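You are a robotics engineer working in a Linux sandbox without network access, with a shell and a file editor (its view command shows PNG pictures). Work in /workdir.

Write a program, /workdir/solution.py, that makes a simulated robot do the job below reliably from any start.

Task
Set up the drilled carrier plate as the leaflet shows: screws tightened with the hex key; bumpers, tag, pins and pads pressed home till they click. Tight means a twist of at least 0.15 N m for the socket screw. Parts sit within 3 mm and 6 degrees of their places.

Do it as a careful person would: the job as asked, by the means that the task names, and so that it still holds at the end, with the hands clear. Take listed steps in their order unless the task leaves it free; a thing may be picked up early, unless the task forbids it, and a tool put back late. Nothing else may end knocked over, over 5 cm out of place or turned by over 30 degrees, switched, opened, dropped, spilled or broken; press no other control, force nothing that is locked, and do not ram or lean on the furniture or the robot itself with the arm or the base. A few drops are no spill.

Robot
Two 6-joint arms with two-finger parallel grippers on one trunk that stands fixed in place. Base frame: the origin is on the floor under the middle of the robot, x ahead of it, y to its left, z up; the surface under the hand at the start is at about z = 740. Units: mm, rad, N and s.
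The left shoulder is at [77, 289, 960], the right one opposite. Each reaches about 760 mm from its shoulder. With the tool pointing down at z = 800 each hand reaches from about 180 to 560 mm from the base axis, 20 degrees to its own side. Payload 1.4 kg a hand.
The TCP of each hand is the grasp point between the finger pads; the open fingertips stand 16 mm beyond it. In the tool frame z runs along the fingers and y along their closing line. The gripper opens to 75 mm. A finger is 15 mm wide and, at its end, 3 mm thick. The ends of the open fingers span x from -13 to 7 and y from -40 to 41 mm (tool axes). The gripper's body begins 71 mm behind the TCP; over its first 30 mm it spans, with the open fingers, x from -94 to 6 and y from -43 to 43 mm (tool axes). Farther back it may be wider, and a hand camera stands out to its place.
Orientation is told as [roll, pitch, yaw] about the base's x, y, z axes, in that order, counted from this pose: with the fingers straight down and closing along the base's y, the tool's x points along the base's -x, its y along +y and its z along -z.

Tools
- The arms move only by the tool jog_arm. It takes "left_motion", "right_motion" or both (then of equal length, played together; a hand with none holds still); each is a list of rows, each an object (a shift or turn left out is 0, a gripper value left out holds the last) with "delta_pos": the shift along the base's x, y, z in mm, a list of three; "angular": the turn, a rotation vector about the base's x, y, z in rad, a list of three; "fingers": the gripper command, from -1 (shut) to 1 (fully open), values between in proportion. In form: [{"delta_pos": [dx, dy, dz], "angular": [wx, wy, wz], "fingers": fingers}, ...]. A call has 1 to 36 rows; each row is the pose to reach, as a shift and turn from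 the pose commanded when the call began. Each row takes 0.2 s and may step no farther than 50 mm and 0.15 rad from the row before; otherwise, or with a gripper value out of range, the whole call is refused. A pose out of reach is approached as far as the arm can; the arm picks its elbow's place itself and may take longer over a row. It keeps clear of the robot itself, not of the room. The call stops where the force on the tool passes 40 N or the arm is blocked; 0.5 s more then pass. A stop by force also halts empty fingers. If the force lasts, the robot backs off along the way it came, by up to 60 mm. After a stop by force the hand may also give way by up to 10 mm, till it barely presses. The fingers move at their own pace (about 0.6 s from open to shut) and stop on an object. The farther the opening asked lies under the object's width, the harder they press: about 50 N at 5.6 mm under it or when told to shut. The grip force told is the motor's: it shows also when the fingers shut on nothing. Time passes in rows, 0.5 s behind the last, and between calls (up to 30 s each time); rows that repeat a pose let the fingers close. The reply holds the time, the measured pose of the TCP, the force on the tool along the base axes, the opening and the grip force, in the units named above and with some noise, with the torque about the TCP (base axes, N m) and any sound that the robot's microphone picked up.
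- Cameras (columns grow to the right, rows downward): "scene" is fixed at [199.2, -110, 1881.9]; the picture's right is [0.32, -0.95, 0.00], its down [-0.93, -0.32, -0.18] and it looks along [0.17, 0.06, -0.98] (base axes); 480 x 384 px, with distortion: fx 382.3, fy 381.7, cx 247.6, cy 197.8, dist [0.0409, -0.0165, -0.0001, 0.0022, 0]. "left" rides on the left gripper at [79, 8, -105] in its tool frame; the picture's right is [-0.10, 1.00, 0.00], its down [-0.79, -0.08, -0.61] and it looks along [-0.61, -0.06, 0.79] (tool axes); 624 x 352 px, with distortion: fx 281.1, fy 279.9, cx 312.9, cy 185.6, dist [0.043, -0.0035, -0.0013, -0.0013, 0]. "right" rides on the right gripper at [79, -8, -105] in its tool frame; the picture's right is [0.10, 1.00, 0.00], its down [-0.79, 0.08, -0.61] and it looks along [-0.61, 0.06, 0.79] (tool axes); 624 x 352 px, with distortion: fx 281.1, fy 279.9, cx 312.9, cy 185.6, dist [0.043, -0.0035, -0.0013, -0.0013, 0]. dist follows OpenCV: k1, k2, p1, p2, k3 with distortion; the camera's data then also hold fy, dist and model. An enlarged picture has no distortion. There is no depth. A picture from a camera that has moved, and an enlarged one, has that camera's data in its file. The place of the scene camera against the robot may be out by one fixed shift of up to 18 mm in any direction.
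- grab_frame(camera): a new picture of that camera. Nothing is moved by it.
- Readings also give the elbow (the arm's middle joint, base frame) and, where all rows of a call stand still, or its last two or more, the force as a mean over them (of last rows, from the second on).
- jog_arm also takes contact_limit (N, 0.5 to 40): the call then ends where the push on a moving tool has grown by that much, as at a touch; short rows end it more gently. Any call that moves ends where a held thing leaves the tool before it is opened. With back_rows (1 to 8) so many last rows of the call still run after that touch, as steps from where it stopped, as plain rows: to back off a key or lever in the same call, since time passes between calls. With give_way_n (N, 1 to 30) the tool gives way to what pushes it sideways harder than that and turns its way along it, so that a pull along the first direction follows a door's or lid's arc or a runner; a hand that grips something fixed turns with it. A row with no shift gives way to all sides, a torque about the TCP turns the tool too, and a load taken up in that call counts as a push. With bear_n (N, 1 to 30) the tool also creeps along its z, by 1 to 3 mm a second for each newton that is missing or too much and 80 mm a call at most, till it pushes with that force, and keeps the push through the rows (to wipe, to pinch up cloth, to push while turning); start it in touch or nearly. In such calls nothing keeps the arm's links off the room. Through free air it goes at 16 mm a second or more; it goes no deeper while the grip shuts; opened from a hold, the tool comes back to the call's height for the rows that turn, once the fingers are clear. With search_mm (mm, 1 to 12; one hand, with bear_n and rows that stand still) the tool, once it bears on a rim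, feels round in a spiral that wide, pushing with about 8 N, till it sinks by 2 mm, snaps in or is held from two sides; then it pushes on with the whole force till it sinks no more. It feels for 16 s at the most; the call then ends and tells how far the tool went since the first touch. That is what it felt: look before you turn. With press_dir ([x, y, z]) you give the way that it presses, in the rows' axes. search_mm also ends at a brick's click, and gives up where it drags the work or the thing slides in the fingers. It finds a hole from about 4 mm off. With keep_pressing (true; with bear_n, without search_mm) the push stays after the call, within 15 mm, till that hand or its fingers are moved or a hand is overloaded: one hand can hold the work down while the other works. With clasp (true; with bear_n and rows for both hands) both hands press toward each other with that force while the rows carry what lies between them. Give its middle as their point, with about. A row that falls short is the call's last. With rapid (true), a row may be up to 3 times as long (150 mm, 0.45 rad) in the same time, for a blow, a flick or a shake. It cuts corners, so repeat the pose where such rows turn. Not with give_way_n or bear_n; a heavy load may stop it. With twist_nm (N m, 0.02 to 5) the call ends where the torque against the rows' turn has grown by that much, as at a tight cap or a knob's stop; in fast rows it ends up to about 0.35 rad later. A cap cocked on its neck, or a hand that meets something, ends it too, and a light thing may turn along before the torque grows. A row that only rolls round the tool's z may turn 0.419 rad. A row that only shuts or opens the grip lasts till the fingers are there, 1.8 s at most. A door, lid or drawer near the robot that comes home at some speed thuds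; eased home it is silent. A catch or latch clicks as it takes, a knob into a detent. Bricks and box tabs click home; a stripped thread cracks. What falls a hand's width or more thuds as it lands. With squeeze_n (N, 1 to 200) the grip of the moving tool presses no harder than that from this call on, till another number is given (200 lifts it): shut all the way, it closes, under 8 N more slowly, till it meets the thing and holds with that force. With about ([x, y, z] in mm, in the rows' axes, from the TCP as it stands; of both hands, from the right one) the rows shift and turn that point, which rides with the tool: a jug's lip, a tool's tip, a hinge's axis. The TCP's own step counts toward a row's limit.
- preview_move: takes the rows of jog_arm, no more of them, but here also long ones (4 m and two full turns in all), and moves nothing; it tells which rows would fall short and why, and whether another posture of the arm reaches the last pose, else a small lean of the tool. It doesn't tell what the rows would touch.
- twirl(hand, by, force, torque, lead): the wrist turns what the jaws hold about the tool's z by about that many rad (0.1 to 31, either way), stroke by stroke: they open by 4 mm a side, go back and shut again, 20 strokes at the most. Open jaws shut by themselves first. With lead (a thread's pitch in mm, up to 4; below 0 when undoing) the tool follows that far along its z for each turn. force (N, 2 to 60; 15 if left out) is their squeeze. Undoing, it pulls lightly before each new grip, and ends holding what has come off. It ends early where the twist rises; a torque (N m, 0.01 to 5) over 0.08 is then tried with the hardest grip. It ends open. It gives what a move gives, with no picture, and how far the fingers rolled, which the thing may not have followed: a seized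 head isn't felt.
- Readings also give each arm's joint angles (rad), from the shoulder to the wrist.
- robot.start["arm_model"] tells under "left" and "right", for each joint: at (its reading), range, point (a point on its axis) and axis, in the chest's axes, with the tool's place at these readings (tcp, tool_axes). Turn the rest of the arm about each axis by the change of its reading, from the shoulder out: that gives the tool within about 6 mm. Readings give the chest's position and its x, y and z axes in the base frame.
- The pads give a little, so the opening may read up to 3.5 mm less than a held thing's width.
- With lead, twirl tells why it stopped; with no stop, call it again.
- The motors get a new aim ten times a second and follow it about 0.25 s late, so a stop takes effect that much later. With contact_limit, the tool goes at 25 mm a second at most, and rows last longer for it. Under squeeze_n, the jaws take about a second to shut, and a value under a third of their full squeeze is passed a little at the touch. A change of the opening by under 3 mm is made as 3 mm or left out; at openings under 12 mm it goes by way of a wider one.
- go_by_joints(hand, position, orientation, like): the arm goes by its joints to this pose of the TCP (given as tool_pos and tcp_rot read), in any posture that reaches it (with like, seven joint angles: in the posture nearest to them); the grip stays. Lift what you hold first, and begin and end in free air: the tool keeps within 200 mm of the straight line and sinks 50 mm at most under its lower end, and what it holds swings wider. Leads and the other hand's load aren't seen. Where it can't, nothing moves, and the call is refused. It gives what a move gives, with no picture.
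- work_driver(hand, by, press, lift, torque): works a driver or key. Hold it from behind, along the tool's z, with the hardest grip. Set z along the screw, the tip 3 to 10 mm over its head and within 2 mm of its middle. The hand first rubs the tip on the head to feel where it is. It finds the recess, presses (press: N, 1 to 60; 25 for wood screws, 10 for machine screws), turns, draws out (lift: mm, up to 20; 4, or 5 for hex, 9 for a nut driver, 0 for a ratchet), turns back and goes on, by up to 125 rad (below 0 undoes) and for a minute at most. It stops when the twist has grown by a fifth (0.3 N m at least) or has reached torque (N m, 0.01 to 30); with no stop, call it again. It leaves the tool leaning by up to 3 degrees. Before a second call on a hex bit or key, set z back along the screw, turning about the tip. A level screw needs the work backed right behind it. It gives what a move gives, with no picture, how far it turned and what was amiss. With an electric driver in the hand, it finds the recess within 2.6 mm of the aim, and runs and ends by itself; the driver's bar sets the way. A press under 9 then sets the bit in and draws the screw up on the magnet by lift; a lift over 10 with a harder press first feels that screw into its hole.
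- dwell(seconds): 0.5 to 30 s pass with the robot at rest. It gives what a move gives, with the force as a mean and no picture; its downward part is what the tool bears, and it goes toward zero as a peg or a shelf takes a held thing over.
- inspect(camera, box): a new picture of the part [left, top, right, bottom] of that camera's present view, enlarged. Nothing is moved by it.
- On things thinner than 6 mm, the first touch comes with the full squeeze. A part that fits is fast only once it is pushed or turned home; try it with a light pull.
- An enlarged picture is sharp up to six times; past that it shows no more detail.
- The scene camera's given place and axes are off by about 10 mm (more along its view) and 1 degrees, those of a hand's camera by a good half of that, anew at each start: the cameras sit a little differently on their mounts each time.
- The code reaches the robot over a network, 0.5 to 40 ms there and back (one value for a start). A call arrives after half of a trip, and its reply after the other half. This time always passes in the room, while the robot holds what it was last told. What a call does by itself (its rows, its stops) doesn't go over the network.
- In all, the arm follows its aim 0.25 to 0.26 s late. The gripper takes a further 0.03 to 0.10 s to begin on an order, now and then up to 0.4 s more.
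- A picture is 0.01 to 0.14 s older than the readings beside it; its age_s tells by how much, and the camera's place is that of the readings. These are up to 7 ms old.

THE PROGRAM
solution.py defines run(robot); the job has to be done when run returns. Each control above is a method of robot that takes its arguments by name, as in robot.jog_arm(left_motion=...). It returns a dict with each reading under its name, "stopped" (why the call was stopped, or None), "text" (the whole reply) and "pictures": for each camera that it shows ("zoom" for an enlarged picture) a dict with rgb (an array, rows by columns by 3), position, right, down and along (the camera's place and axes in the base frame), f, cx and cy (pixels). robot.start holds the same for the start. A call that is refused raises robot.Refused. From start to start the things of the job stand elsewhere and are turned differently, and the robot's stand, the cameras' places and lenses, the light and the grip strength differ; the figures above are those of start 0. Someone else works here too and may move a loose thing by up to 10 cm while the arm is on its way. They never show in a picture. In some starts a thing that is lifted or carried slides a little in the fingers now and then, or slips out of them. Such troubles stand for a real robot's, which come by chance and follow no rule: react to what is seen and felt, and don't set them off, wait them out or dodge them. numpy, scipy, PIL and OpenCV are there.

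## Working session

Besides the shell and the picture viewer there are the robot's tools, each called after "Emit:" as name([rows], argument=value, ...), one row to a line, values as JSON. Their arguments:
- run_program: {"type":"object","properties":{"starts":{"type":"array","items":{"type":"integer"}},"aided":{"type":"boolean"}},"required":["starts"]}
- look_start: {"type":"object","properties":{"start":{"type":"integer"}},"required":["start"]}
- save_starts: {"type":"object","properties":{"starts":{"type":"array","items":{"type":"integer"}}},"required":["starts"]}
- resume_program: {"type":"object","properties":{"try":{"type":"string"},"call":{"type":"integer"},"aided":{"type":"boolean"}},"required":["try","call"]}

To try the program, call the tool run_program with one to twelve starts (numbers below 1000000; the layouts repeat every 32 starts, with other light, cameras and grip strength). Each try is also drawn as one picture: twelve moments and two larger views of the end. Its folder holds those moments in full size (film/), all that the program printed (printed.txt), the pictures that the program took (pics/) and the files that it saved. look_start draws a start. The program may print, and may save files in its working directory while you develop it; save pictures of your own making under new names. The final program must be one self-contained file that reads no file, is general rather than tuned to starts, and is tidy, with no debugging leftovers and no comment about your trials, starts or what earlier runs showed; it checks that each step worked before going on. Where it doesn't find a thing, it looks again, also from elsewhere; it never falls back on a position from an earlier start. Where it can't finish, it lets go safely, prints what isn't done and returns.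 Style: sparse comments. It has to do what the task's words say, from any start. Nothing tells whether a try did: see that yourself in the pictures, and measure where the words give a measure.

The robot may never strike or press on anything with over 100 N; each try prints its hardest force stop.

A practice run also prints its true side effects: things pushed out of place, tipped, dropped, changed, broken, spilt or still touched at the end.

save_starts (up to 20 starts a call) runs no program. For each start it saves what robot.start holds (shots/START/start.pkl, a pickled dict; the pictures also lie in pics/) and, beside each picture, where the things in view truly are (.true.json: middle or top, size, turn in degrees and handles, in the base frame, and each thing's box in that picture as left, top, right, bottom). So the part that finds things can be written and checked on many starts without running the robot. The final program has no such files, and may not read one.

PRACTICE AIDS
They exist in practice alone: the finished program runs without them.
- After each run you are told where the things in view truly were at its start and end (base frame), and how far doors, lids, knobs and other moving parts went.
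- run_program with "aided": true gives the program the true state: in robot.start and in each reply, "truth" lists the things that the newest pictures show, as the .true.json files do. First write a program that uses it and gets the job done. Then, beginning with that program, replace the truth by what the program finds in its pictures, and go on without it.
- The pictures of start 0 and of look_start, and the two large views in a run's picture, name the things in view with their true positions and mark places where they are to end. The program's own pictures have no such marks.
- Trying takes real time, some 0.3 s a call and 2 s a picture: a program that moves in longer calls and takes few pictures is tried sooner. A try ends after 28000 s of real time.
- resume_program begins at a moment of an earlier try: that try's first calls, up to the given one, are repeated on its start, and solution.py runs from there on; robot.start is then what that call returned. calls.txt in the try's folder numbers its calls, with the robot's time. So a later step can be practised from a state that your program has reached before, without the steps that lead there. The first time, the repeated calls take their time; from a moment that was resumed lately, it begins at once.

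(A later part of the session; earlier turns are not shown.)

```bash
cd /workdir; cat src/i_hands.py src/l_job.py
```

```text
# ---------------------------------------------------------------- picking up, passing on and setting down

SQUEEZE = {BUMPER: 25, PAD: 25}


class Gone(Trouble):
    """A thing is not where it was thought to be."""

    def __init__(self, thing):
        super().__init__(f'the {thing.kind.name} is not where it was')
        self.thing = thing


def widened(points, margin):
    return np.vstack([points + margin * e for e in (EX, -EX, EY, -EY)])


def around(thing, pose, margin):
    return widened(apply(pose, thing.kind.corners), margin)


def colour_fill(world, view, thing, pose):
    """From -1 to 1: how much of the thing's outline, where nothing hides it, shows its colour. Upright steel mirrors the bench."""
    kind, eye = thing.kind, view.pose[:3, 3]
    if kind.colour == 'steel' and pose[2, 2] > 0.9:
        return 0.3
    middles, normals = kind.painted.skin
    facing, points = np.maximum(normals @ unit(apply(inv(pose), eye) - kind.shape.middle), 0), apply(pose, middles)
    votes = Evidence(world, [view], kind.colour, []).read(0, points)
    for shape, M, grow in world.blockers(thing)(view):
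        votes[shape.hides(apply(inv(M), eye), apply(inv(M), points), grow)] = 0
    return facing @ votes / (facing @ (votes != 0) + 0.1 * facing.sum())


class Handler(Worker):
    def opening(self, arm, room, tool, width):
        """The widest useful opening for which there is room."""
        for spare in (20, 14):
            if room.lack(tool[None], hand_cloud(arm, min(75, width + spare)), 1)[0] <= 0:
                return min(75, width + spare)
        return min(75, width + 9)

    def examine(self, arm, thing, doubt):
        """Measure a resting thing from close by; the arm's own height error is learnt with it."""
        view, spot = arm.look(around(thing, thing.pose, 6 + 2 * doubt)), thing.kind.painted.middle
        old, upright = apply(thing.pose, spot), abs(thing.pose[2, 2]) > 0.98
        leaning = upright and thing.kind is KEY
        turns = [0.04 if leaning else 0.006, 0.006, 1e-3 if thing.kind.round and abs(thing.pose[2, 2]) > 0.999 else 0.03 * doubt]
        found = fit(thing.shape, thing.pose, [(view, view.pose)], [doubt, doubt, 0.5 * doubt, *turns],
                    frame(rz(heading(thing.pose[:3, 0])), old), self.world.blockers(thing), colour=thing.kind.colour)
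        fill, middle = colour_fill(self.world, view, thing, found.pose), apply(found.pose, spot)
        note('view', view, 'examine', thing.kind.name, found.pose)
        note('examine', thing.kind.name, found.score, fill, found.count, middle - old, np.degrees(found.pose[:2, 2]))
        if found.score < 0.3 and fill < 0.6 or fill < -0.1:
            raise Gone(thing)
        turn = rotvec(found.pose @ inv(thing.pose)) * (leaning, leaning, 1)
        thing.pose = frame(rot(turn), (*middle[:2], old[2])) @ shift(-old) @ thing.pose
        arm.local, thing.sure = shift(0, 0, old[2] - middle[2]) @ arm.local, True

    def grip(self, arm, thing, leg, tool, opening):
        """Shut the fingers on the thing; the tool pose is the one that was aimed at."""
        arm.fingers(0, SQUEEZE.get(thing.kind, 200))
        miss = untwist(inv(arm.pose()) @ tool)
        note('closed', arm.width(), leg.width, self.link.reply[arm.name + '_finger_force'], miss * (1, 1, 1, 57, 57, 57))
        least, most = (4, leg.width + 6) if leg.rough else (leg.width - (7 if thing.kind in SQUEEZE else 4), leg.width + 2.5)
        if not least < arm.width() < most:
            arm.fingers(opening)
            return False
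        arm.held, arm.span = thing, arm.width() + 2 if leg.rough else leg.width
        arm.grip = twist(miss * (1, 0, 1, 0, 1, 0)) @ (inv(leg.grasp) if leg.rough else inv(tool) @ thing.pose)
        return True

    def let_go(self, arm, spare=8):
        arm.held = None
        arm.fingers(min(75, arm.span + spare))

    def take_hold(self, thing, leg):
        """Come down on a resting thing, looking on the way, and grip it; returns the pose just above."""
        arm, grasp = leg.arm, inv(thing.pose) @ leg.take
        opening = self.opening(arm, Room(self.world, thing), leg.take, leg.width)
        way = perch(arm, Room(self.world), hand_cloud(arm, opening), leg.take, 0)
        above = shift(way[min(2, len(way) - 1)][:3, 3] - leg.take[:3, 3])
        self.travel(arm, way[-1], opening)
        if len(way) > 9:
            arm.follow([arm.solve(M) for M in way[:6:-1]], step=20, rest=2)
        self.examine(arm, thing, 3.0)
        arm.line(above @ thing.pose @ grasp, step=12)
        for aside in (0, 0, 1.5, -1.5):
            self.examine(arm, thing, 1.2)
            arm.settle(above @ thing.pose @ grasp @ shift(0, aside, 0), 0.4 * (opening - leg.width), (0, 0, 10), 4)
            arm.line(thing.pose @ grasp @ shift(0, aside, 0), step=10)
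            if (arm.pose() - thing.pose @ grasp)[2, 3] < 5:
                arm.settle(thing.pose @ grasp, 0.8, (0, 0, 10), 4)
                note('miss', untwist(inv(thing.pose @ grasp) @ arm.pose()) * (1, 1, 1, 57, 57, 57))
                if leg.width < 14 and thing.kind is SCREW and abs(thing.pose[2, 2]) < 0.5:
                    arm.line(shift(0, 0, -3 if leg.width < 9 else -1.5) @ thing.pose @ grasp, step=4, learn=0)
                if self.grip(arm, thing, leg, thing.pose @ grasp, opening):
                    return above @ thing.pose @ grasp
            note('held up', (arm.pose() - thing.pose @ grasp)[2, 3])
            arm.line(above @ thing.pose @ grasp, step=10)
        raise Gone(thing)

    def pick(self, thing, leg):
        leg.arm.line(self.take_hold(thing, leg), step=10)
        self.check_grip(leg.arm)

    def fit_held(self, arm, views, doubt, others=()):
        """Measure how the thing sits in the fingers; it may have slid or swung in them, and rubber is squashed."""
        thing, view, pivot = arm.held, views[-1], views[-1].tool @ shift(0, 0, 8)
        narrow = min(1, (arm.width() + 1.1) / arm.span) if thing.kind is BUMPER else 1
        middle = shift(apply(arm.grip, thing.shape.middle))
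        squash = inv(arm.grip) @ middle @ np.diag([narrow ** -0.2, narrow, 1, 1]) @ inv(middle) @ arm.grip

        def fit_from(pose, doubt):
            sigma = np.array([1, 0.4, 1, 0.008, 0.003 if arm.span > 66 else 0.04, 0.008]) * np.minimum(doubt, (9, 1.5, 9, 1.5, 9, 1.5))
            return fit(thing.kind.painted, pose, [(v, view.pose) for v in views], sigma, pivot,
                       lambda view: [(view.hand, view.tool, 0.8), *others], colour=thing.kind.colour)

        start = view.tool @ arm.grip @ squash
        found = fit_from(start, doubt)
        for doubtful, convincing, starts in ((0.58, 0.38, [shift(0, 0, -drop) @ start for drop in (0, 6, 12, 18)]),
                                             (0.35, 0.5, [pivot @ frame(ry(a)) @ inv(pivot) @ start for a in np.linspace(-0.9, 0.9, 10)])):
            if found.score < doubtful:
                slid = fit_from(max((fit_from(pose, 3) for pose in starts), key=lambda f: f.score).pose, 1)
                note('slid', found.score, found.count, slid.score, slid.count)
                found = slid if slid.score > max(found.score + 0.05, convincing) and slid.count > 0.6 * found.count else found
        grip = inv(view.tool) @ found.pose @ np.linalg.inv(squash)
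        note('held', thing.kind.name, found.score, found.count, untwist(shift(0, 0, -8) @ grip @ inv(arm.grip) @ shift(0, 0, 8)) * (1, 1, 1, 57, 57, 57))
        note('view', view, 'held', thing.kind.name, found.pose)
        if found.score > 0.33:
            arm.grip = twist(untwist(grip))
        return found.score > 0.33

    def find_tip(self, arm, view, doubt, shun_black):
        """Measure how far the key's tip has swung about the handle."""
        pose = view.tool @ arm.grip
        handle = pose @ shift(KEY.painted.middle)

        def merit(found):
            uv = view.project(apply(inv(view.pose) @ found.pose, np.outer(np.arange(1, 11), EZ)))
            black = COLOURS['black'].take(tones(view.sample(uv[:, None]), view.arm.wood)).mean()
            return found.score * min(1, found.count / 25) - shun_black * black - 0.02 * gap(found.pose, pose)[0] / doubt

        found = max((fit(KEY_TIP, handle @ frame(ry(0.04 * step)) @ inv(handle) @ pose, [(view, view.pose)],
                         [0.01, 0.01, 0.01, 0.012, 0.025, 0.01], handle, colour='bright') for step in range(-int(doubt ** 2), int(doubt ** 2) + 1)), key=merit)
        note('tip', found.score, found.count, merit(found), apply(inv(pose), found.pose[:3, 3]))
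        note('view', view, 'tip', 'hex key', found.pose)
        if merit(found) > 0.25:
            arm.grip = inv(view.tool) @ found.pose

    def check_grip(self, arm):
        if arm.has_lost():
            raise Trouble(f'the {arm.held.kind.name} slipped out')
        if not self.fit_held(arm, [arm.look(around(arm.held, arm.pose() @ arm.grip, 8))], 1.5):
            self.fit_held(arm, [arm.look(around(arm.held, shift(0, 0, -10) @ arm.pose() @ arm.grip, 25))], 2.5)

    def hand_over(self, thing, leg):
        giver, taker, opening = leg.before.arm, leg.arm, min(75, leg.width + 12)
        self.travel(giver, leg.leave)
        self.check_grip(giver)
        thing.pose = giver.pose() @ giver.grip
        spin = inv(thing.pose) @ leg.take @ inv(leg.grasp)
        grasp = frame(rz(np.arctan2(spin[1, 0] - spin[0, 1], spin[0, 0] + spin[1, 1]) * thing.kind.round)) @ leg.grasp
        self.travel(taker, thing.pose @ grasp @ shift(0, 0, -45), opening, alone=False)
        for doubt, back in ((3.0, 18), (1.2, 0)):
            thing.pose = giver.pose() @ giver.grip
            view = taker.look(around(thing, thing.pose, 6 + 2 * doubt))
            found = fit(thing.shape, thing.pose, [(view, view.pose)], [doubt] * 3 + [0.01 * doubt] * 3, shift(thing.middle()),
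                        lambda view: [(view.hand, view.tool, 1), (giver.hand(), giver.pose(), 1.5)], colour=thing.kind.colour)
            note('view', view, 'offered', thing.kind.name, found.pose)
            note('offered', found.score, found.count, apply(found.pose, thing.shape.middle) - thing.middle(), 'apart', hand_distance([taker.pose()], hand_cloud(taker, opening), giver))
            if found.score > 0.3:
                taker.local = thing.pose @ inv(found.pose) @ taker.local
            taker.line(thing.pose @ grasp @ shift(0, 0, -back), step=10)
        thing.pose = giver.pose() @ giver.grip
        taker.settle(thing.pose @ grasp, 0.8, (0, 0, 10), 4)
        note('miss', untwist(inv(thing.pose @ grasp) @ taker.pose()) * (1, 1, 1, 57, 57, 57))
        note('view', taker.look(), 'meeting', thing.kind.name, thing.pose)
        gripped = self.grip(taker, thing, leg, thing.pose @ grasp, opening)
        if gripped:
            self.let_go(giver, 10)
        free = giver if gripped else taker
        free.line(free.pose(free.goal) @ shift(0, 0, -45), step=12)
        self.park(free)
        if not gripped:
            raise Trouble(f'the other hand missed the {thing.kind.name}')
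        self.check_grip(taker)

    def aim(self, arm, pose, tool, rise=0.0):
        """The tool pose, turned like the given one, that holds the part so far above the pose."""
        if arm.held.kind.round:
            spin = inv(pose) @ tool @ arm.grip
            pose = pose @ frame(rz(np.arctan2(spin[1, 0] - spin[0, 1], spin[0, 0] + spin[1, 1])))
        return shift(0, 0, rise) @ pose @ inv(arm.grip)

    def rise(self, arm, height=22):
        start = arm.pose(arm.goal)
        arm.line(perch(arm, Room(self.world, arm.held), hand_cloud(arm, arm.width(), True), start, 3)[:1 + round(height / 10)][-1], step=10)

    def drag(self, thing, arm, tool, move):
        """Slide the thing along with the shut fingertips."""
        start = thing.middle()
        self.travel(arm, shift(0, 0, 20) @ tool, 30)
        self.examine(arm, thing, 3.0)
        tool = shift(thing.middle() - start) @ tool
        arm.fingers(0)
        arm.line(shift(0, 0, 5) @ tool, step=8)
        arm.settle(shift(0, 0, 5) @ tool, 1.0, (0, 0, 16), 4)
        press = 4 if apply(tool, 16 * EZ)[2] > apply(thing.pose, thing.kind.corners)[:, 2].max() else 1
        arm.line(tool, step=5, learn=0, press=press)
        note('drag', thing.kind.name, arm.name, move, np.degrees(angle(tool[:3, 2], -EZ)), (arm.pose() - tool)[:3, 3])
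        arm.line(shift(move) @ tool, step=6, learn=0, press=press)
        note('dragged', (arm.pose() - tool)[:3, 3])
        thing.pose = shift((arm.pose() - tool)[:3, 3] * (1, 1, 0)) @ thing.pose
        arm.line(shift(0, 0, 25) @ arm.pose(), step=10, learn=0)

    def set_down(self, arm, pose, tool):
        thing = arm.held
        self.travel(arm, self.aim(arm, pose, tool, 20))
        self.check_grip(arm)
        pose = self.aim(arm, pose, tool) @ arm.grip
        arm.line(self.aim(arm, pose, tool, -3), step=5, learn=0)
        miss = untwist(inv(shift(pose[:3, 3])) @ arm.pose() @ arm.grip @ inv(frame(pose[:3, :3])))
        thing.pose = frame(rz(miss[5]) @ pose[:3, :3], pose[:3, 3] + miss[:3] * (1, 1, 0))
        self.let_go(arm)
        self.rise(arm)


# ---------------------------------------------------------------- the job

LONGEST = 3600
MISHAPS = (Trouble, ValueError, IndexError, cv2.error)


class Job(Screwer):
    def loose(self, *kinds):
        return [thing for thing in self.world.all(*kinds) if not thing.home]

    def holder(self):
        return next((arm for arm in self.arms if arm.held), None)

    def is_late(self):
        return self.link.reply['t'] > LONGEST

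    def search(self, spot):
        """Look again round the spot, and farther afield if need be, till every loose thing is accounted for."""
        world, views = self.world, []
        spot = np.r_[spot[:2], world.floor(spot[None])[0] + 10]
        for _ in range(3):
            views += self.look_at(spot, views)
        for thing in self.loose(KEY, *PARTS):
            if norm(thing.middle() - spot) < 160 and all(arm.held is not thing for arm in self.arms):
                fills = [colour_fill(world, view, thing, thing.pose) for view in views if world.coverage(view, thing.middle()[None])[0]]
                if fills and max(fills) < 0.3:
                    world.things.remove(thing)
        world.find_missing(views)
        note('search', spot, [kind.name for kind in world.missing()], [(t.kind.name, t.middle(), t.fill) for t in self.loose(KEY, *PARTS) if norm(t.middle() - spot) < 160])
        if world.missing() or not all(thing.sure for thing in self.loose(KEY, *PARTS) if norm(thing.middle() - spot) < 160):
            self.stock_take(views)

    def find_again(self, thing):
        if all(arm.held is not thing for arm in self.arms):
            self.world.things.remove(thing)
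            self.search(thing.middle())
            self.world.things += [thing] * (thing.kind in self.world.missing())

    def find_fixtures_again(self):
        """Measure the plate and the key block anew, in case they have been pushed."""
        world, views = self.world, []
        for arm in self.arms:
            arm.local = np.eye(4)
        for spot in [world.plate[:3, 3]] * 3 + [block.middle() for block in world.all(BLOCK) if self.holder() and self.holder().held.kind is KEY] * 2:
            views += self.look_at(spot, views)
        found, self.plate_measured = find_plate(views), True
        distance, turn = gap(level(found.pose, PLATE_TOP), world.plate) if found else (0, 0)
        note('plate again', distance, np.degrees(turn))
        if (distance > 4 or turn > 0.015) and turn < 0.7:
            moved = level(found.pose, PLATE_TOP) @ inv(world.plate)
            world.plate = moved @ world.plate
            for thing in world.all(*PARTS):
                thing.pose = moved @ thing.pose if thing.home else thing.pose
        if len(views) > 3:
            blocks = world.all(BLOCK)
            world.things = [thing for thing in world.things if thing not in blocks]
            world.things += world.find_fixture(views, BLOCK) or blocks

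    def recover(self, trouble):
        """Get the hands clear after a mishap and find out where things now are."""
        self.link.call('dwell', seconds=0.7)
        lost, spot = getattr(trouble, 'thing', None), None
        for arm in self.arms:
            if arm.has_lost():
                lost, arm.held.pose, arm.held = arm.held, arm.pose() @ arm.grip, None
            if not arm.held and self.link.reply[arm.name + '_finger_force'] > 3:
                arm.fingers(min(75, arm.width() + 10))
            if isinstance(trouble, Stopped) and not is_parked(arm):
                spot = arm.pose()[:3, 3]
        for arm in sorted(self.arms, key=lambda arm: arm.held is not None):
            self.park(arm)
        for arm in self.arms:
            if arm.held and isinstance(trouble, Balked):
                self.put_aside(arm)
        if lost:
            spot = lost.middle()
            self.world.things.remove(lost)
            self.world.ghosts.append(lost)
            for seat in itertools.chain(*self.steps):
                seat.thing = None if seat.thing is lost else seat.thing
        if isinstance(trouble, (Astray, Balked)) or isinstance(trouble, Stopped) and not lost:
            self.find_fixtures_again()
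        if spot is not None:
            self.search(spot)

    def persist(self, action, *arguments, tries=5):
        for _ in range(tries):
            try:
                action(*arguments)
                return True
            except MISHAPS as trouble:
                print(f'{trouble}')
                note('trouble', trouble)
                with contextlib.suppress(*MISHAPS):
                    self.recover(trouble)
            if self.is_late():
                break
        return False

    def put_aside(self, arm):
        """Lay down what the hand holds."""
        thing, room, legs = arm.held, Room(self.world, arm.held), [Leg(arm, inv(arm.grip), arm.span, 0)]
        for tilts, height in itertools.product((thing.kind.lies, thing.kind.rests), (0, 2, 5, 12)):
            options = [option for pose in resting_poses(self.world, room, thing.kind, tilts)
                       for option in setdowns(room, thing.kind, pose, legs, -height)]
            if options:
                tool = min(options, key=lambda option: option[0] + 0.03 * option[2][2, 3])[2]
                self.set_down(arm, shift(0, 0, height) @ tool @ arm.grip, tool)
                thing.pose = shift(0, 0, -height) @ thing.pose
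                return
        raise Trouble(f'there is no way to lay the {thing.kind.name} down')

    def free_hands(self, keep=None):
        for arm in self.arms:
            if arm.held and arm.held.kind is not keep:
                self.put_aside(arm)

    def follow_route(self, thing, legs):
        """Carry the thing along its legs; False if it comes to sit in the fingers otherwise than planned."""
        for leg in legs:
            if leg.aloft:
                self.hand_over(thing, leg)
            elif leg.take is not None:
                if leg.before:
                    self.set_down(leg.before.arm, leg.leave @ inv(leg.before.grasp), leg.leave)
                self.pick(thing, leg)
            axis = np.outer((0, thing.kind.height), EZ)
            if norm(apply(leg.arm.grip, axis) - apply(inv(leg.grasp), axis), axis=1).max() > 3 + 0.03 * thing.kind.height:
                return False
        return True

    def neighbours(self, kind, pose, within):
        """The loose parts of other kinds that come so near to such a thing in this pose, the nearest first."""
        gaps = {thing: thing.shape.distance(apply(inv(thing.pose) @ pose, kind.cloud)).min() for thing in self.loose(*PARTS) if thing.kind is not kind}
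        return sorted((thing for thing in gaps if gaps[thing] < within), key=gaps.get)

    def has_room(self, seat):
        return bool(pickups(self.arms, Room(self.world, *self.loose(seat.kind)), seat.kind, seat.pose))

    def clear_way(self, seat):
        """Move off a loose thing that lies on this seat or leaves the hands no room there."""
        near = self.neighbours(seat.kind, seat.pose, 45)
        if near and (self.neighbours(seat.kind, seat.pose, 2) or not self.has_room(seat)):
            self.draw_near(near[0], False)

    def fetch(self, seats):
        """Get a part for one of these seats into a hand that can fit it; returns the arm, the seat and the tool pose there."""
        kind = seats[0].kind
        if not self.loose(kind):
            self.stock_take([])
        for seat in seats:
            if not self.holder():
                self.clear_way(seat)
        for attempt in range(6):
            things = [arm.held for arm in self.arms if arm.held] or sorted(self.loose(kind), key=lambda thing: (
                -self.world.floor(thing.middle()[None])[0], min(norm(thing.middle() - base) for base in BASES.values())))
            thing, route = next(((thing, route) for thing in things for route in [plan_route(self.world, self.arms, thing, seats)] if route), (None, None))
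            if route:
                _, legs, seat, tool = route
                note('=====', seat.name, kind.name, [(l.arm.name, l.aloft, l.width, round(np.degrees(angle(l.take[:3, 2], -EZ)))) for l in legs if l.take is not None], 'lean', np.degrees(angle(tool[:3, 2], -EZ)), route[0], 't', self.link.reply['t'])
                if self.follow_route(thing, legs):
                    return legs[-1].arm, seat, tool
            elif self.holder():
                self.free_hands()
            else:
                doubtful = [thing for thing in things if not thing.sure]
                things += [other for thing in things if thing.sure for other in self.neighbours(kind, thing.pose, 45)]
                if not any(map(self.has_room, seats)):
                    break
                if not any(self.draw_near(thing, attempt % 2 == 0) for thing in things):
                    if doubtful:
                        raise Gone(doubtful[0])
                    break
        raise Trouble(f'no {kind.name} can be brought to its place')

    def draw_near(self, thing, rather_slide):
        """Move a thing that cannot be taken properly where it lies to a handier spot."""
        leg, slide, flat = rough_pickup(self.world, self.arms, thing), None, thing.kind.height < 20 and thing.pose[2, 2] > 0.97
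        if not leg and (flat or abs(thing.pose[2, 2]) < 0.8) or flat and rather_slide and leg.cost > 3.5:
            slide = plan_drag(self.world, self.arms, thing)
        if slide:
            self.drag(thing, *slide)
        elif leg:
            note('=====', 'rough', thing.kind.name, [(leg.arm.name, False, round(leg.width), round(np.degrees(angle(leg.take[:3, 2], -EZ))))], 'lean', 0, 99 + leg.cost, 't', self.link.reply['t'])
            self.pick(thing, leg)
            self.put_aside(leg.arm)
        if leg or slide:
            self.find_again(thing)
        return bool(leg or slide)

    def fit_one(self, seats):
        seat, arm = next((seat for seat in seats if seat.thing), None), None
        self.free_hands(None if seat else seats[0].kind)
        if not seat:
            arm, seat, tool = self.fetch(seats)
            self.enter(arm, seat, tool)
            self.press(arm, seat, tool)
        self.confirm(seat, arm)

    def return_key(self, stand):
        """Stand the key in its block again."""
        self.free_hands(KEY)
        standing = any(key.pose[2, 2] > 0.98 and norm(apply(inv(stand.pose), key.pose[:3, 3])) < 15 for key in self.world.all(KEY))
        if self.holder() and stand.adapt(self.holder()):
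            self.stand_key(self.holder(), stand)
        elif self.holder() or not standing:
            self.stand_key(self.fetch([stand])[0], stand)

    def use_key(self, stand, seats):
        """Tighten those of the screws that are not yet tight."""
        if not self.holder() or self.holder().held is not stand.thing:
            self.return_key(stand)
            stand.thing = self.world.all(KEY)[0]
            self.take_key(stand.thing, seats)
        for seat in seats:
            if not seat.tight:
                self.tighten(self.holder(), seat)

    def tighten_screws(self, seats):
        self.persist(self.free_hands)
        seats = [seat for seat in seats if seat.done and self.persist(self.run_down, seat, tries=3)]
        keys, blocks = self.world.all(KEY), self.world.all(BLOCK)
        if seats and keys and blocks:
            stand = KeyStand(self.world, keys[0])
            self.persist(self.use_key, stand, seats, tries=7)
            if not self.persist(self.return_key, stand):
                print('Not done: the hex key is not back in its block.')

    def work(self):
        for step in self.steps:
            for kind in dict.fromkeys(seat.kind for seat in step):
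                seats = [seat for seat in step if seat.kind is kind and not seat.done and (not seat.under or seat.under.done)]
                while seats and not self.is_late():
                    if not self.persist(self.fit_one, seats):
                        seats.remove(next((seat for seat in seats if seat.thing), seats[0]))
                    seats = [seat for seat in seats if not seat.done]
                    note('hook', 'seat', self)
            if step[0].kind is SCREW and not self.is_late():
                self.tighten_screws(step)
                note('hook', 'screws', self)

    def run(self):
        try:
            self.survey()
        except Trouble as trouble:
            print(f'Nothing is done: {trouble}.')
            return
        self.steps = make_steps(self.world)
        note('hook', 'survey', self)
        self.work()
        self.persist(self.free_hands)
        for arm in self.arms:
            self.persist(self.park, arm, tries=2)
        undone = [f'{seat.kind.name} at {seat.name}' for seat in itertools.chain(*self.steps) if not seat.done or seat.kind is SCREW and not seat.tight]
        print('Not done: ' + ', '.join(undone) + '.' if undone else 'The plate is set up.')


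def run(robot):
    Job(robot).run()
```

```bash
cd /workdir; sed -n 125,432p src/g_plan.py; grep -n "TRAY\|RACK\b\|BLOCK" src/b_shapes.py; grep -n "KEY" src/b_shapes.py
```

```text
@functools.lru_cache
def grasps(kind):
    found, points = [], kind.shape.surface(2.5)
    for zone, (width, z0, z1, heights) in enumerate(ZONES[kind]):
        across = zone == 1 and not kind.round
        ahead = 8 * EX * (kind is GUIDE and not across)
        axis = np.outer(np.arange(z0 + 0.25, z1, 0.5), EZ) + ahead
        for height, lean, depth in itertools.product(heights, np.radians([*range(-180, 180, 15), 38, 50, 55]), (10, 13, 15.5) if kind is SCREW else (10, 13) if kind is KEY else (10,)):
            R = rz(across * np.pi / 2) @ ry(-lean) @ DOWN
            grasp = frame(R, height * EZ + ahead - depth * R[:, 2])
            touch = 0.5 * np.sum(off_finger(apply(inv(grasp), axis)) < -0.3)
            body = apply(inv(grasp), points)
            if touch < 5 or body[:, 2].min() < -55 or (off_finger(body[abs(body[:, 1]) > width / 2 + 0.3]) < 1.8).any():
                continue
            if kind is GUIDE and across and height - 6 * np.cos(lean) - 6 * abs(np.sin(lean)) > 2.4:
                continue
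            end_on = kind.round and kind.height > 50 and abs(unit(apply(grasp, (79, 0, -105)))[2]) > 0.975
            found.append(Leg(None, grasp, width, 3 * end_on + 0.12 * max(0, 14 - touch) * kind.round + 0.015 * abs(height - kind.shape.middle[2]) +
                             0.1 * (depth - 10) + (1.5 if across and kind is GUIDE else 0.3 * zone)))
    return found


def spins(count):
    return np.array([frame(rz(a)) for a in np.arange(count) * 2 * np.pi / count])


def stack(legs):
    return np.array([leg.grasp for leg in legs]), np.array([leg.width for leg in legs]), np.array([leg.cost for leg in legs])


def stances(arm, room, kind, pose, legs, spare, exact=False):
    """For each leg, the cheapest tool pose at a thing in this pose, and its cost; exact keeps the grasp unturned."""
    grasp, widths, _ = stack(legs)
    if kind.round and abs(pose[2, 2]) < 0.97:
        grasp = np.array([frame(rz(heading(pose[2]) + np.pi / 2 - heading(M[:3, 1]))) @ M for M in grasp])
    tools = pose @ spins(24) @ grasp[:, None] if kind.round else pose @ grasp[:, None]
    if not kind.round and not exact:
        turned = np.diag([-1, -1, 1, 1]) @ grasp
        turned[:, 0, 3] += 16 * (kind is GUIDE) * (widths == 50)
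        tools = np.concatenate([tools, pose @ turned[:, None]], 1)
    costs = pose_costs(arm, room, tools, widths, spare)
    costs += 1.6 * (1 + tools[..., 2, 2]) + 4 * np.maximum(-tools[..., 2, 0] - 0.55, 0) + 0.25 * (1 + tools[..., 0, 0])
    if abs(pose[2, 2]) < 0.9:
        costs += 6 * abs(tools[..., 2, 1])
    best = costs.argmin(1)
    return tools[np.arange(len(legs)), best], costs.min(1)


def pickups(arms, room, kind, pose, before=None, leave=None, cost=0):
    found = []
    for arm in arms:
        for option, tool, extra in zip(grasps(kind), *stances(arm, room, kind, pose, grasps(kind), 9)):
            if np.isfinite(extra):
                grasp = option.grasp if kind.round else inv(pose) @ tool
                found.append(Leg(arm, grasp, option.width, cost + option.cost + extra, tool, before, leave))
    return found


def rough_pickup(world, arms, thing):
    """The best of many askew grasps, good enough to carry the thing to a handier spot."""
    kind, rng, count, options = thing.kind, np.random.default_rng(0), 30000, []
    bare, room, skin = Room(world, thing), Room(world), apply(thing.pose, kind.shape.surface(3))
    lying = kind.round and abs(thing.pose[2, 2]) < 0.97
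    yaw, side, lean, depth, along, aside = rng.uniform((-np.pi, -0.3, -0.8, 7, -1, -4), (np.pi, 0.3, 1.05, 13.5, 1, 4), (count, 6)).T
    along = along * {THIN_PIN: 10, THICK_PIN: 10, TAG: 4}.get(kind, 0.4 * kind.height) + {SCREW: 21, TAG: 16.5, THIN_PIN: 38, THICK_PIN: 38}.get(kind, kind.height / 2)
    tools, spots = np.tile(np.eye(4), (count, 1, 1)), apply(thing.pose, np.outer(along, EZ))
    tools[:, :3, :3] = Rotation.from_euler('ZXY', np.c_[yaw, side, -lean]).as_matrix() @ DOWN
    tools[:, :3, 3] = spots - depth[:, None] * tools[:, :3, 2] + aside[:, None] * tools[:, :3, 0]
    closing = tools[:, :3, 1] @ thing.pose[:3, :3]
    faces = np.stack([closing * (1, 1, 0), closing * (0, 0, kind.height < 60)] if kind.round else [closing * e for e in np.eye(3)], 1)
    faces = faces[np.arange(count), norm(faces, axis=2).argmax(1)]
    skews = np.arccos(np.minimum(norm(faces, axis=1), 1))
    for arm in arms:
        costs = reach_cost(arm, tools) + 3 * skews + 3 * abs(side) + abs(lean) + 0.15 * depth + 0.15 * abs(aside)
        chosen = np.flatnonzero(np.isfinite(costs) & (skews < (0.8 if lying or not kind.round else 0.2)) & (tools[:, 2, 3] > TABLE))
        chosen = chosen[bare.lack(tools[chosen], (sparse_cloud(arm, 20), np.zeros(len(sparse_cloud(arm, 20)), int))) <= 0]
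        for i in chosen[np.argsort(costs[chosen])][:400]:
            P = apply(inv(tools[i]), skin)
            across = np.r_[P[off_finger(P) < 0, 1], 0]
            width, tools[i] = np.ptp(across), tools[i] @ shift(0, (across.max() + across.min()) / 2, 0)
            if 6 < width < 66 and P[:, 2].min() > -55 and max(room.lack(tools[i:i + 1], hand_cloud(arm, min(width + 12, 75)))[0],
                                                              bare.lack(tools[i:i + 1], hand_cloud(arm, width + 9, stroke=12))[0]) <= 0:
                squared = shift(spots[i]) @ frame(swing(thing.pose[:3, :3] @ faces[i], tools[i, :3, 1])) @ shift(-spots[i]) @ thing.pose
                options.append(Leg(arm, inv(squared) @ tools[i], width, costs[i], tools[i]))
                options[-1].rough = True
                break
    return min(options, key=lambda leg: leg.cost, default=None)


def plan_drag(world, arms, thing):
    """How the shut fingertips, behind a low thing or on it, can slide it to where it can be gripped: the arm, its pose, and the shift."""
    kind, room, rng, count, options = thing.kind, Room(world, thing), np.random.default_rng(0), 5000, []
    corners = apply(thing.pose, kind.corners)
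    outline = np.float32(np.c_[corners[:, :2], np.full(len(corners), corners[:, 2].min() + 4)])
    top, floor = np.r_[thing.middle()[:2], corners[:, 2].max()], world.floor(thing.middle()[None])
    for bearing in np.arange(16) * np.pi / 8:
        for length in (40, 65, 95, 130, 170):
            move = rz(bearing) @ EX * length
            way = np.array([shift(s * move) for s in np.linspace(0.15, 1.1, 12)])
            if (room.lack(way, (outline, np.zeros(len(outline), int))).max() > 0 or world.floor(top + move[None]) != floor
                    or world.inside(top + move) < 40):
                break
            if min(norm((top + move - arm.base)[:2]) for arm in arms) < 690:
                costs = [min([np.inf] + [leg.cost for leg in pickups(arms, room, kind, shift(s * move) @ thing.pose)]) for s in (0.75, 1)]
                options += [(1.5 * max(costs) + length / 40, move)] * bool(np.isfinite(max(costs)))
    full, found = Room(world), []
    for (cost, move), arm in itertools.product(sorted(options, key=lambda option: option[0]), arms):
        if cost + 0.5 > min([np.inf] + [option[0] for option in found]):
            break
        rear = ((top - corners) @ unit(move)).max()
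        turn, lean, roll, beyond = rng.uniform((-0.75, 0.2, -2, -8), (0.75, 1.1, 2, 28), (count, 4)).T
        R = Rotation.from_euler('ZYZ', np.c_[heading(top - arm.base) + turn, -lean, roll]).as_matrix() @ DOWN
        tips, hook = box(-6.5, 6, -3, 3, 16, 16) @ R.transpose(0, 2, 1), beyond > 0
        spots = top - np.outer(np.where(hook, rear + beyond, 0.5 * rear), unit(move)) - np.outer(hook, 8 * EZ)
        tools = np.tile(np.eye(4), (count, 1, 1))
        tools[:, :3, :3], tools[:, :3, 3] = R, spots - np.c_[tips.mean(1)[:, :2], tips[..., 2].min(1)]
        costs = cost + 2 * lean + np.where(hook, 0.05 * beyond, 8) + np.maximum(reach_cost(arm, tools), reach_cost(arm, shift(move) @ tools))
        for place, s in [(full, 0)] + [(room, s) for s in np.linspace(0, 1.15, 8)]:
            good = np.isfinite(costs) & (hook | (place is room))
            costs[good] += np.where(place.lack(shift(s * move - 3 * EZ * (place is room)) @ tools[good], hand_cloud(arm, 0)) > 0, np.inf, 0)
        best = costs.argmin()
        found += [(costs[best], arm, tools[best], move + 7 * hook[best] * unit(move))] * bool(np.isfinite(costs[best]))
    return min(found, key=lambda option: option[0])[1:] if found else None


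def setdowns(room, kind, pose, legs, overshoot=0):
    """The legs that can put the thing in this pose, each as (cost, leg, tool pose)."""
    found = []
    for arm in dict.fromkeys(leg.arm for leg in legs):
        own = [leg for leg in legs if leg.arm is arm]
        tools, costs = stances(arm, room, kind, shift(0, 0, -overshoot) @ pose, own, 7, True)
        found += [(leg.cost + extra, leg, tool) for leg, tool, extra in zip(own, shift(0, 0, overshoot) @ tools, costs)]
    return sorted((option for option in found if np.isfinite(option[0])), key=lambda option: option[0])


def resting_poses(world, room, kind, tilts):
    """Poses in which the thing can rest, at these tilts, on free spots between the arms."""
    spots, radius = np.mgrid[240:560:10, -260:261:10, 0:1].reshape(3, -1).T * 1.0, kind.shape.radius
    floors = world.floor(spots[:, None] + np.c_[circle(0, 0, radius + 6, 8), np.zeros(8)])
    spots[:, 2] = floors[:, 0]
    rings = np.vstack([prism(circle(0, 0, r, 12), 2, 2)[::2] for r in (0.4 * radius, radius)])
    free = room.lack(np.array([shift(spot) for spot in spots]), (np.float32(rings), np.full(24, 2)), 1) < 10
    spots, poses = spots[free & (np.ptp(floors, axis=1) == 0) & (world.inside(spots) > radius + 15)], []
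    for _ in range(5):
        if len(spots):
            spot = spots[np.argmin(norm(spots[:, :2] - (370, 0), axis=1) + 4 * spots[:, 2] * (kind.stub > 0))]
            spots = spots[norm(spots - spot, axis=1) > 60]
            for tilt in tilts:
                lift = -((kind.corners - kind.shape.middle) @ ry(tilt)[2]).min()
                poses += [shift(spot + lift * EZ) @ spin @ frame(ry(tilt)) @ shift(-kind.shape.middle)
                          for spin in spins(1 if kind.round and np.sin(tilt) < 0.01 else 8)]
    return poses


def relays(world, arms, room, kind, legs):
    """The legs that follow from setting the thing down on a free spot."""
    return [further for pose in resting_poses(world, room, kind, [0]) for cost, leg, tool in setdowns(room, kind, pose, legs)[:1]
            for further in pickups(arms, room, kind, pose, leg, tool, cost + 2)]


def meetings(kind):
    """Poses between the arms in which a thing can change hands, by direction of its axis and turn about it."""
    k = np.arange(40) + 0.5
    axes = [frame(rz(2.4 * i) @ ry(np.arccos(1 - i / 20))) for i in k]
    return np.array([shift(x, 0, z) @ R @ spins(8) @ shift(-kind.shape.middle * EZ) for x, z in ((340, 1000), (430, 960)) for R in axes])


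def meeting_costs(arm, room, poses, legs):
    tools = poses @ stack(legs)[0][:, None, None]
    slack = np.minimum(arm.slack(tools), arm.slack(tools @ shift(0, 0, -45)) + 0.1)
    wrist = (tools @ (-44, 0, -166, 1))[..., :3]
    good = (slack > 0.25) & (wrist[..., 1] * np.sign(arm.base[1]) > 45) & (wrist[..., 2] > 930) & (wrist[..., 0] > 200)
    good &= (tools @ (90, 0, -120, 1))[..., 2] > 890
    looks_up = 0.79 * tools[..., 2, 2] - 0.61 * tools[..., 2, 0]
    return np.float32(np.where(good, 2 * np.maximum(0.6 - slack, 0) + 0.8 * (1 + looks_up), np.inf))


def handovers(arms, room, kind, legs, options):
    """The legs that follow from passing the thing to the other hand, which takes it by one of the options."""
    poses, found = meetings(kind), []
    for giver, taker in (arms, arms[::-1]):
        given = sorted((leg for leg in legs if leg.arm is giver), key=lambda leg: leg.cost)[:40]
        if not given or not options[taker]:
            continue
        give, take = meeting_costs(giver, room, poses, given), meeting_costs(taker, room, poses, options[taker])
        turns = np.arange(0, 8, 1 if kind.round else 4)
        for option, costs in zip(options[taker], take):
            total = give[:, None] + np.stack([np.roll(costs, -turn, 1) for turn in turns])
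            cheapest = total.min((2, 3)) + stack(given)[2][:, None]
            best = None
            for g, t in zip(*np.unravel_index(np.argsort(cheapest, axis=None), cheapest.shape)):
                if cheapest[g, t] >= (best[0] if best else np.inf):
                    break
                apart = hands_apart(given[g], taker, option, turns[t])
                cost = cheapest[g, t] + 0.3 * max(0, 9 - apart)
                if apart > 3 and (not best or cost < best[0]):
                    best = cost, g, t
            if best:
                cost, g, t = best
                pose = poses[np.unravel_index(total[g, t].argmin(), costs.shape)]
                grasp = spins(8)[turns[t]] @ option.grasp
                found.append(Leg(taker, grasp, option.width, cost + option.cost + 3 + 3 * (option.width > 66), pose @ grasp, given[g], pose @ given[g].grasp, True))
    return found


def hands_apart(first, taker, second, turn):
    """The clearance between two hands on one thing, each part way open."""
    relative = inv(first.grasp) @ frame(rz(turn * np.pi / 4)) @ second.grasp
    if norm(relative[:3, 3]) < 9:
        return 0
    least = np.inf
    for a, b, M, arm in ((first, second, relative, taker), (second, first, inv(relative), first.arm)):
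        for spare in (0, 9):
            least = min(least, make_hand(a.width + 9 - spare).distance(apply(M, sparse_cloud(arm, b.width + spare)) * arm.mirror * (1, -1, 1)).min())
            if least < 3:
                return least
    return least


@functools.lru_cache(50)
def sparse_cloud(arm, width):
    points = hand_cloud(arm, width)[0]
    return points[np.unique(points // np.where(points[:, 2:] > -5, 1, np.where(points[:, 2:] > -45, 9, 30)), axis=0, return_index=True)[1]]


def plan_route(world, arms, thing, seats):
    """The cheapest way to bring the thing into one of the seats: its legs, the seat, and the last tool pose."""
    kind, room = thing.kind, Room(world, thing)
    held = [Leg(arm, inv(arm.grip), arm.span, 0) for arm in arms if arm.held is thing]
    legs, ends = held or pickups(arms, room, kind, thing.pose), []
    for depth in range(3):
        for seat in seats:
            ends += [(cost + 3.5 * angle(tool[:3, 2], -EZ) ** 3, leg.chain(), seat, tool)
                     for cost, leg, tool in setdowns(room, kind, seat.pose, legs, -1.5 if legs is held else 2.5)]
        best = min(ends, key=lambda end: end[0], default=None)
        if depth == 2 or best and best[0] < (12 if depth else 3.8):
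            return None if held and best and best[0] > 15.5 else best
        further = relays(world, arms, room, kind, legs) if legs and kind in (GUIDE, BUMPER, PAD) and depth < 2 else []
        if not further and depth < 2:
            options = {}
            for arm in arms:
                own = [Leg(arm, option.grasp, option.width, option.cost) for option in grasps(kind)]
                options[arm] = [leg for seat in seats for _, leg, _ in setdowns(room, kind, seat.pose, own, 2.5)[:14]]
                options[arm] += [leg for leg in own if depth == 0 and round(12 * angle(leg.grasp[:3, 2], EZ) / np.pi) % 3 == 0]
            further = handovers(arms, room, kind, legs, options)
        legs = further


class Seat:
    """Where a part belongs: its pose there, how far above that it first meets its counterpart, and the seat it rests on."""

    def __init__(self, world, name, kind, x, y, z, entry, yaw=0.0, under=None):
        self.world, self.name, self.kind, self.entry, self.under = world, name, kind, entry, under
        self.local, self.thing = frame(rz(yaw), (x, y, z)), None
        self.clicked = self.done = self.tight = False
        self.started = max(entry - 8, 0.5 * entry + 0.5)
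        self.landmarks = Shape().add_shape(under.landmarks, np.eye(4)).add_shape(under.kind.shape, under.local) if under else PLATE

    def below(self):
        return [self.under.thing, *self.under.below()] if self.under else []

    @property
    def root(self):
        return self.world.plate

    @property
    def pose(self):
        return self.root @ self.local


class KeyStand(Seat):
    """The key's place in its block."""

    def __init__(self, world, key):
        local = inv(world.all(BLOCK)[0].pose) @ key.pose
        super().__init__(world, 'the key block', KEY, 0, 0, BLOCK.height - KEY.stub, KEY.stub, heading(local[:3, 0]))
        self.landmarks, self.upright = BLOCK.shape, self.local

    def adapt(self, arm):
        """Turn and lean this place a little if the hand that holds the key needs it; False if nothing brings it within reach."""
        axis, mouth = np.cross(EZ, unit(apply(inv(self.root), arm.base) * (1, 1, 0))), shift(0, 0, BLOCK.height)
        room, options = Room(self.world, arm.held), []
        for flip, turn, lean in itertools.product((0, np.pi), (0, 0.15, -0.15, 0.3, -0.3), (0, 0.03, 0.06, 0.1, -0.03, -0.06)):
            local = mouth @ frame(rot(lean * axis)) @ inv(mouth) @ self.upright @ frame(rz(flip + turn))
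            tools = np.array([self.root @ local @ shift(0, 0, z) @ inv(arm.grip) for z in (3, self.entry + 13)])
            if arm.slack(tools).min() > 0.03 and room.lack(tools, hand_cloud(arm, arm.span + 3)).max() <= 0:
                options.append((min(arm.slack(tools).min(), 0.22) - abs(lean) - 0.15 * abs(turn) - 0.04 * flip, local))
        self.local = max(options, key=lambda option: option[0])[1] if options else self.upright
        return bool(options)

    @property
    def root(self):
        return self.world.all(BLOCK)[0].pose


def make_steps(world):
    """The leaflet's steps, each a list of seats."""
    def hole(name, kind, depth):
        return Seat(world, name, kind, *HOLES[name][:2], -depth, depth)

    guides = [Seat(world, name, GUIDE, 0, side * 124, 0, 11, side * np.pi / 2) for name, side in (('left', 1), ('right', -1))]
    posts = [hole(name, kind, 14.5) for name, kind in (('D', SHORT_POST), ('E', SHORT_POST), ('A', TALL_POST), ('C', TALL_POST))]
    return [guides,
            [Seat(world, guide.name, SCREW, *HOLES[guide.name][:2], -0.5, 17.5, under=guide) for guide in guides],
            [hole('tag', TAG, 10)] + [Seat(world, f'corner {i + 1}', BUMPER, x, y, 0, 13) for i, (x, y) in enumerate(STUDS)],
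            [hole('thin', THIN_PIN, 14.5), hole('thick', THICK_PIN, 14.5)],
            posts,
            [Seat(world, post.name, PAD, *post.local[:2, 3], post.kind.height - 22.5, 8, under=post) for post in posts]]
301:TRAY = Kind('tray', 'pale', 1, Shape().add_block(box(-70.7, 70.7, -120.5, 120.5, 0, 9), 5), round=False)
302:RACK = Kind('rack', 'blue', 1, make_rack(), round=False)
303:BLOCK = Kind('key block', 'black', 1, make_block(), round=False)
281:    return shape.add_rounded((8, 36, 11), 4, (KEY_LENGTH - 11) * EZ)
299:KEY_LENGTH = 102.0
304:KEY = Kind('hex key', 'red', 1, add_handle(make_shaft(KEY_LENGTH - 22)), (0, 86), 35, round=False, weight=0.5, lies=(86,))
305:KEY.painted, KEY_TIP = add_handle(Shape()), make_shaft(12)
306:TO_HANDLE = frame(rx(np.pi / 2)) @ shift(-KEY.painted.middle)
307:HANDLE = Kind('handle', 'red', 1, Shape().add_shape(KEY.painted, TO_HANDLE))
```

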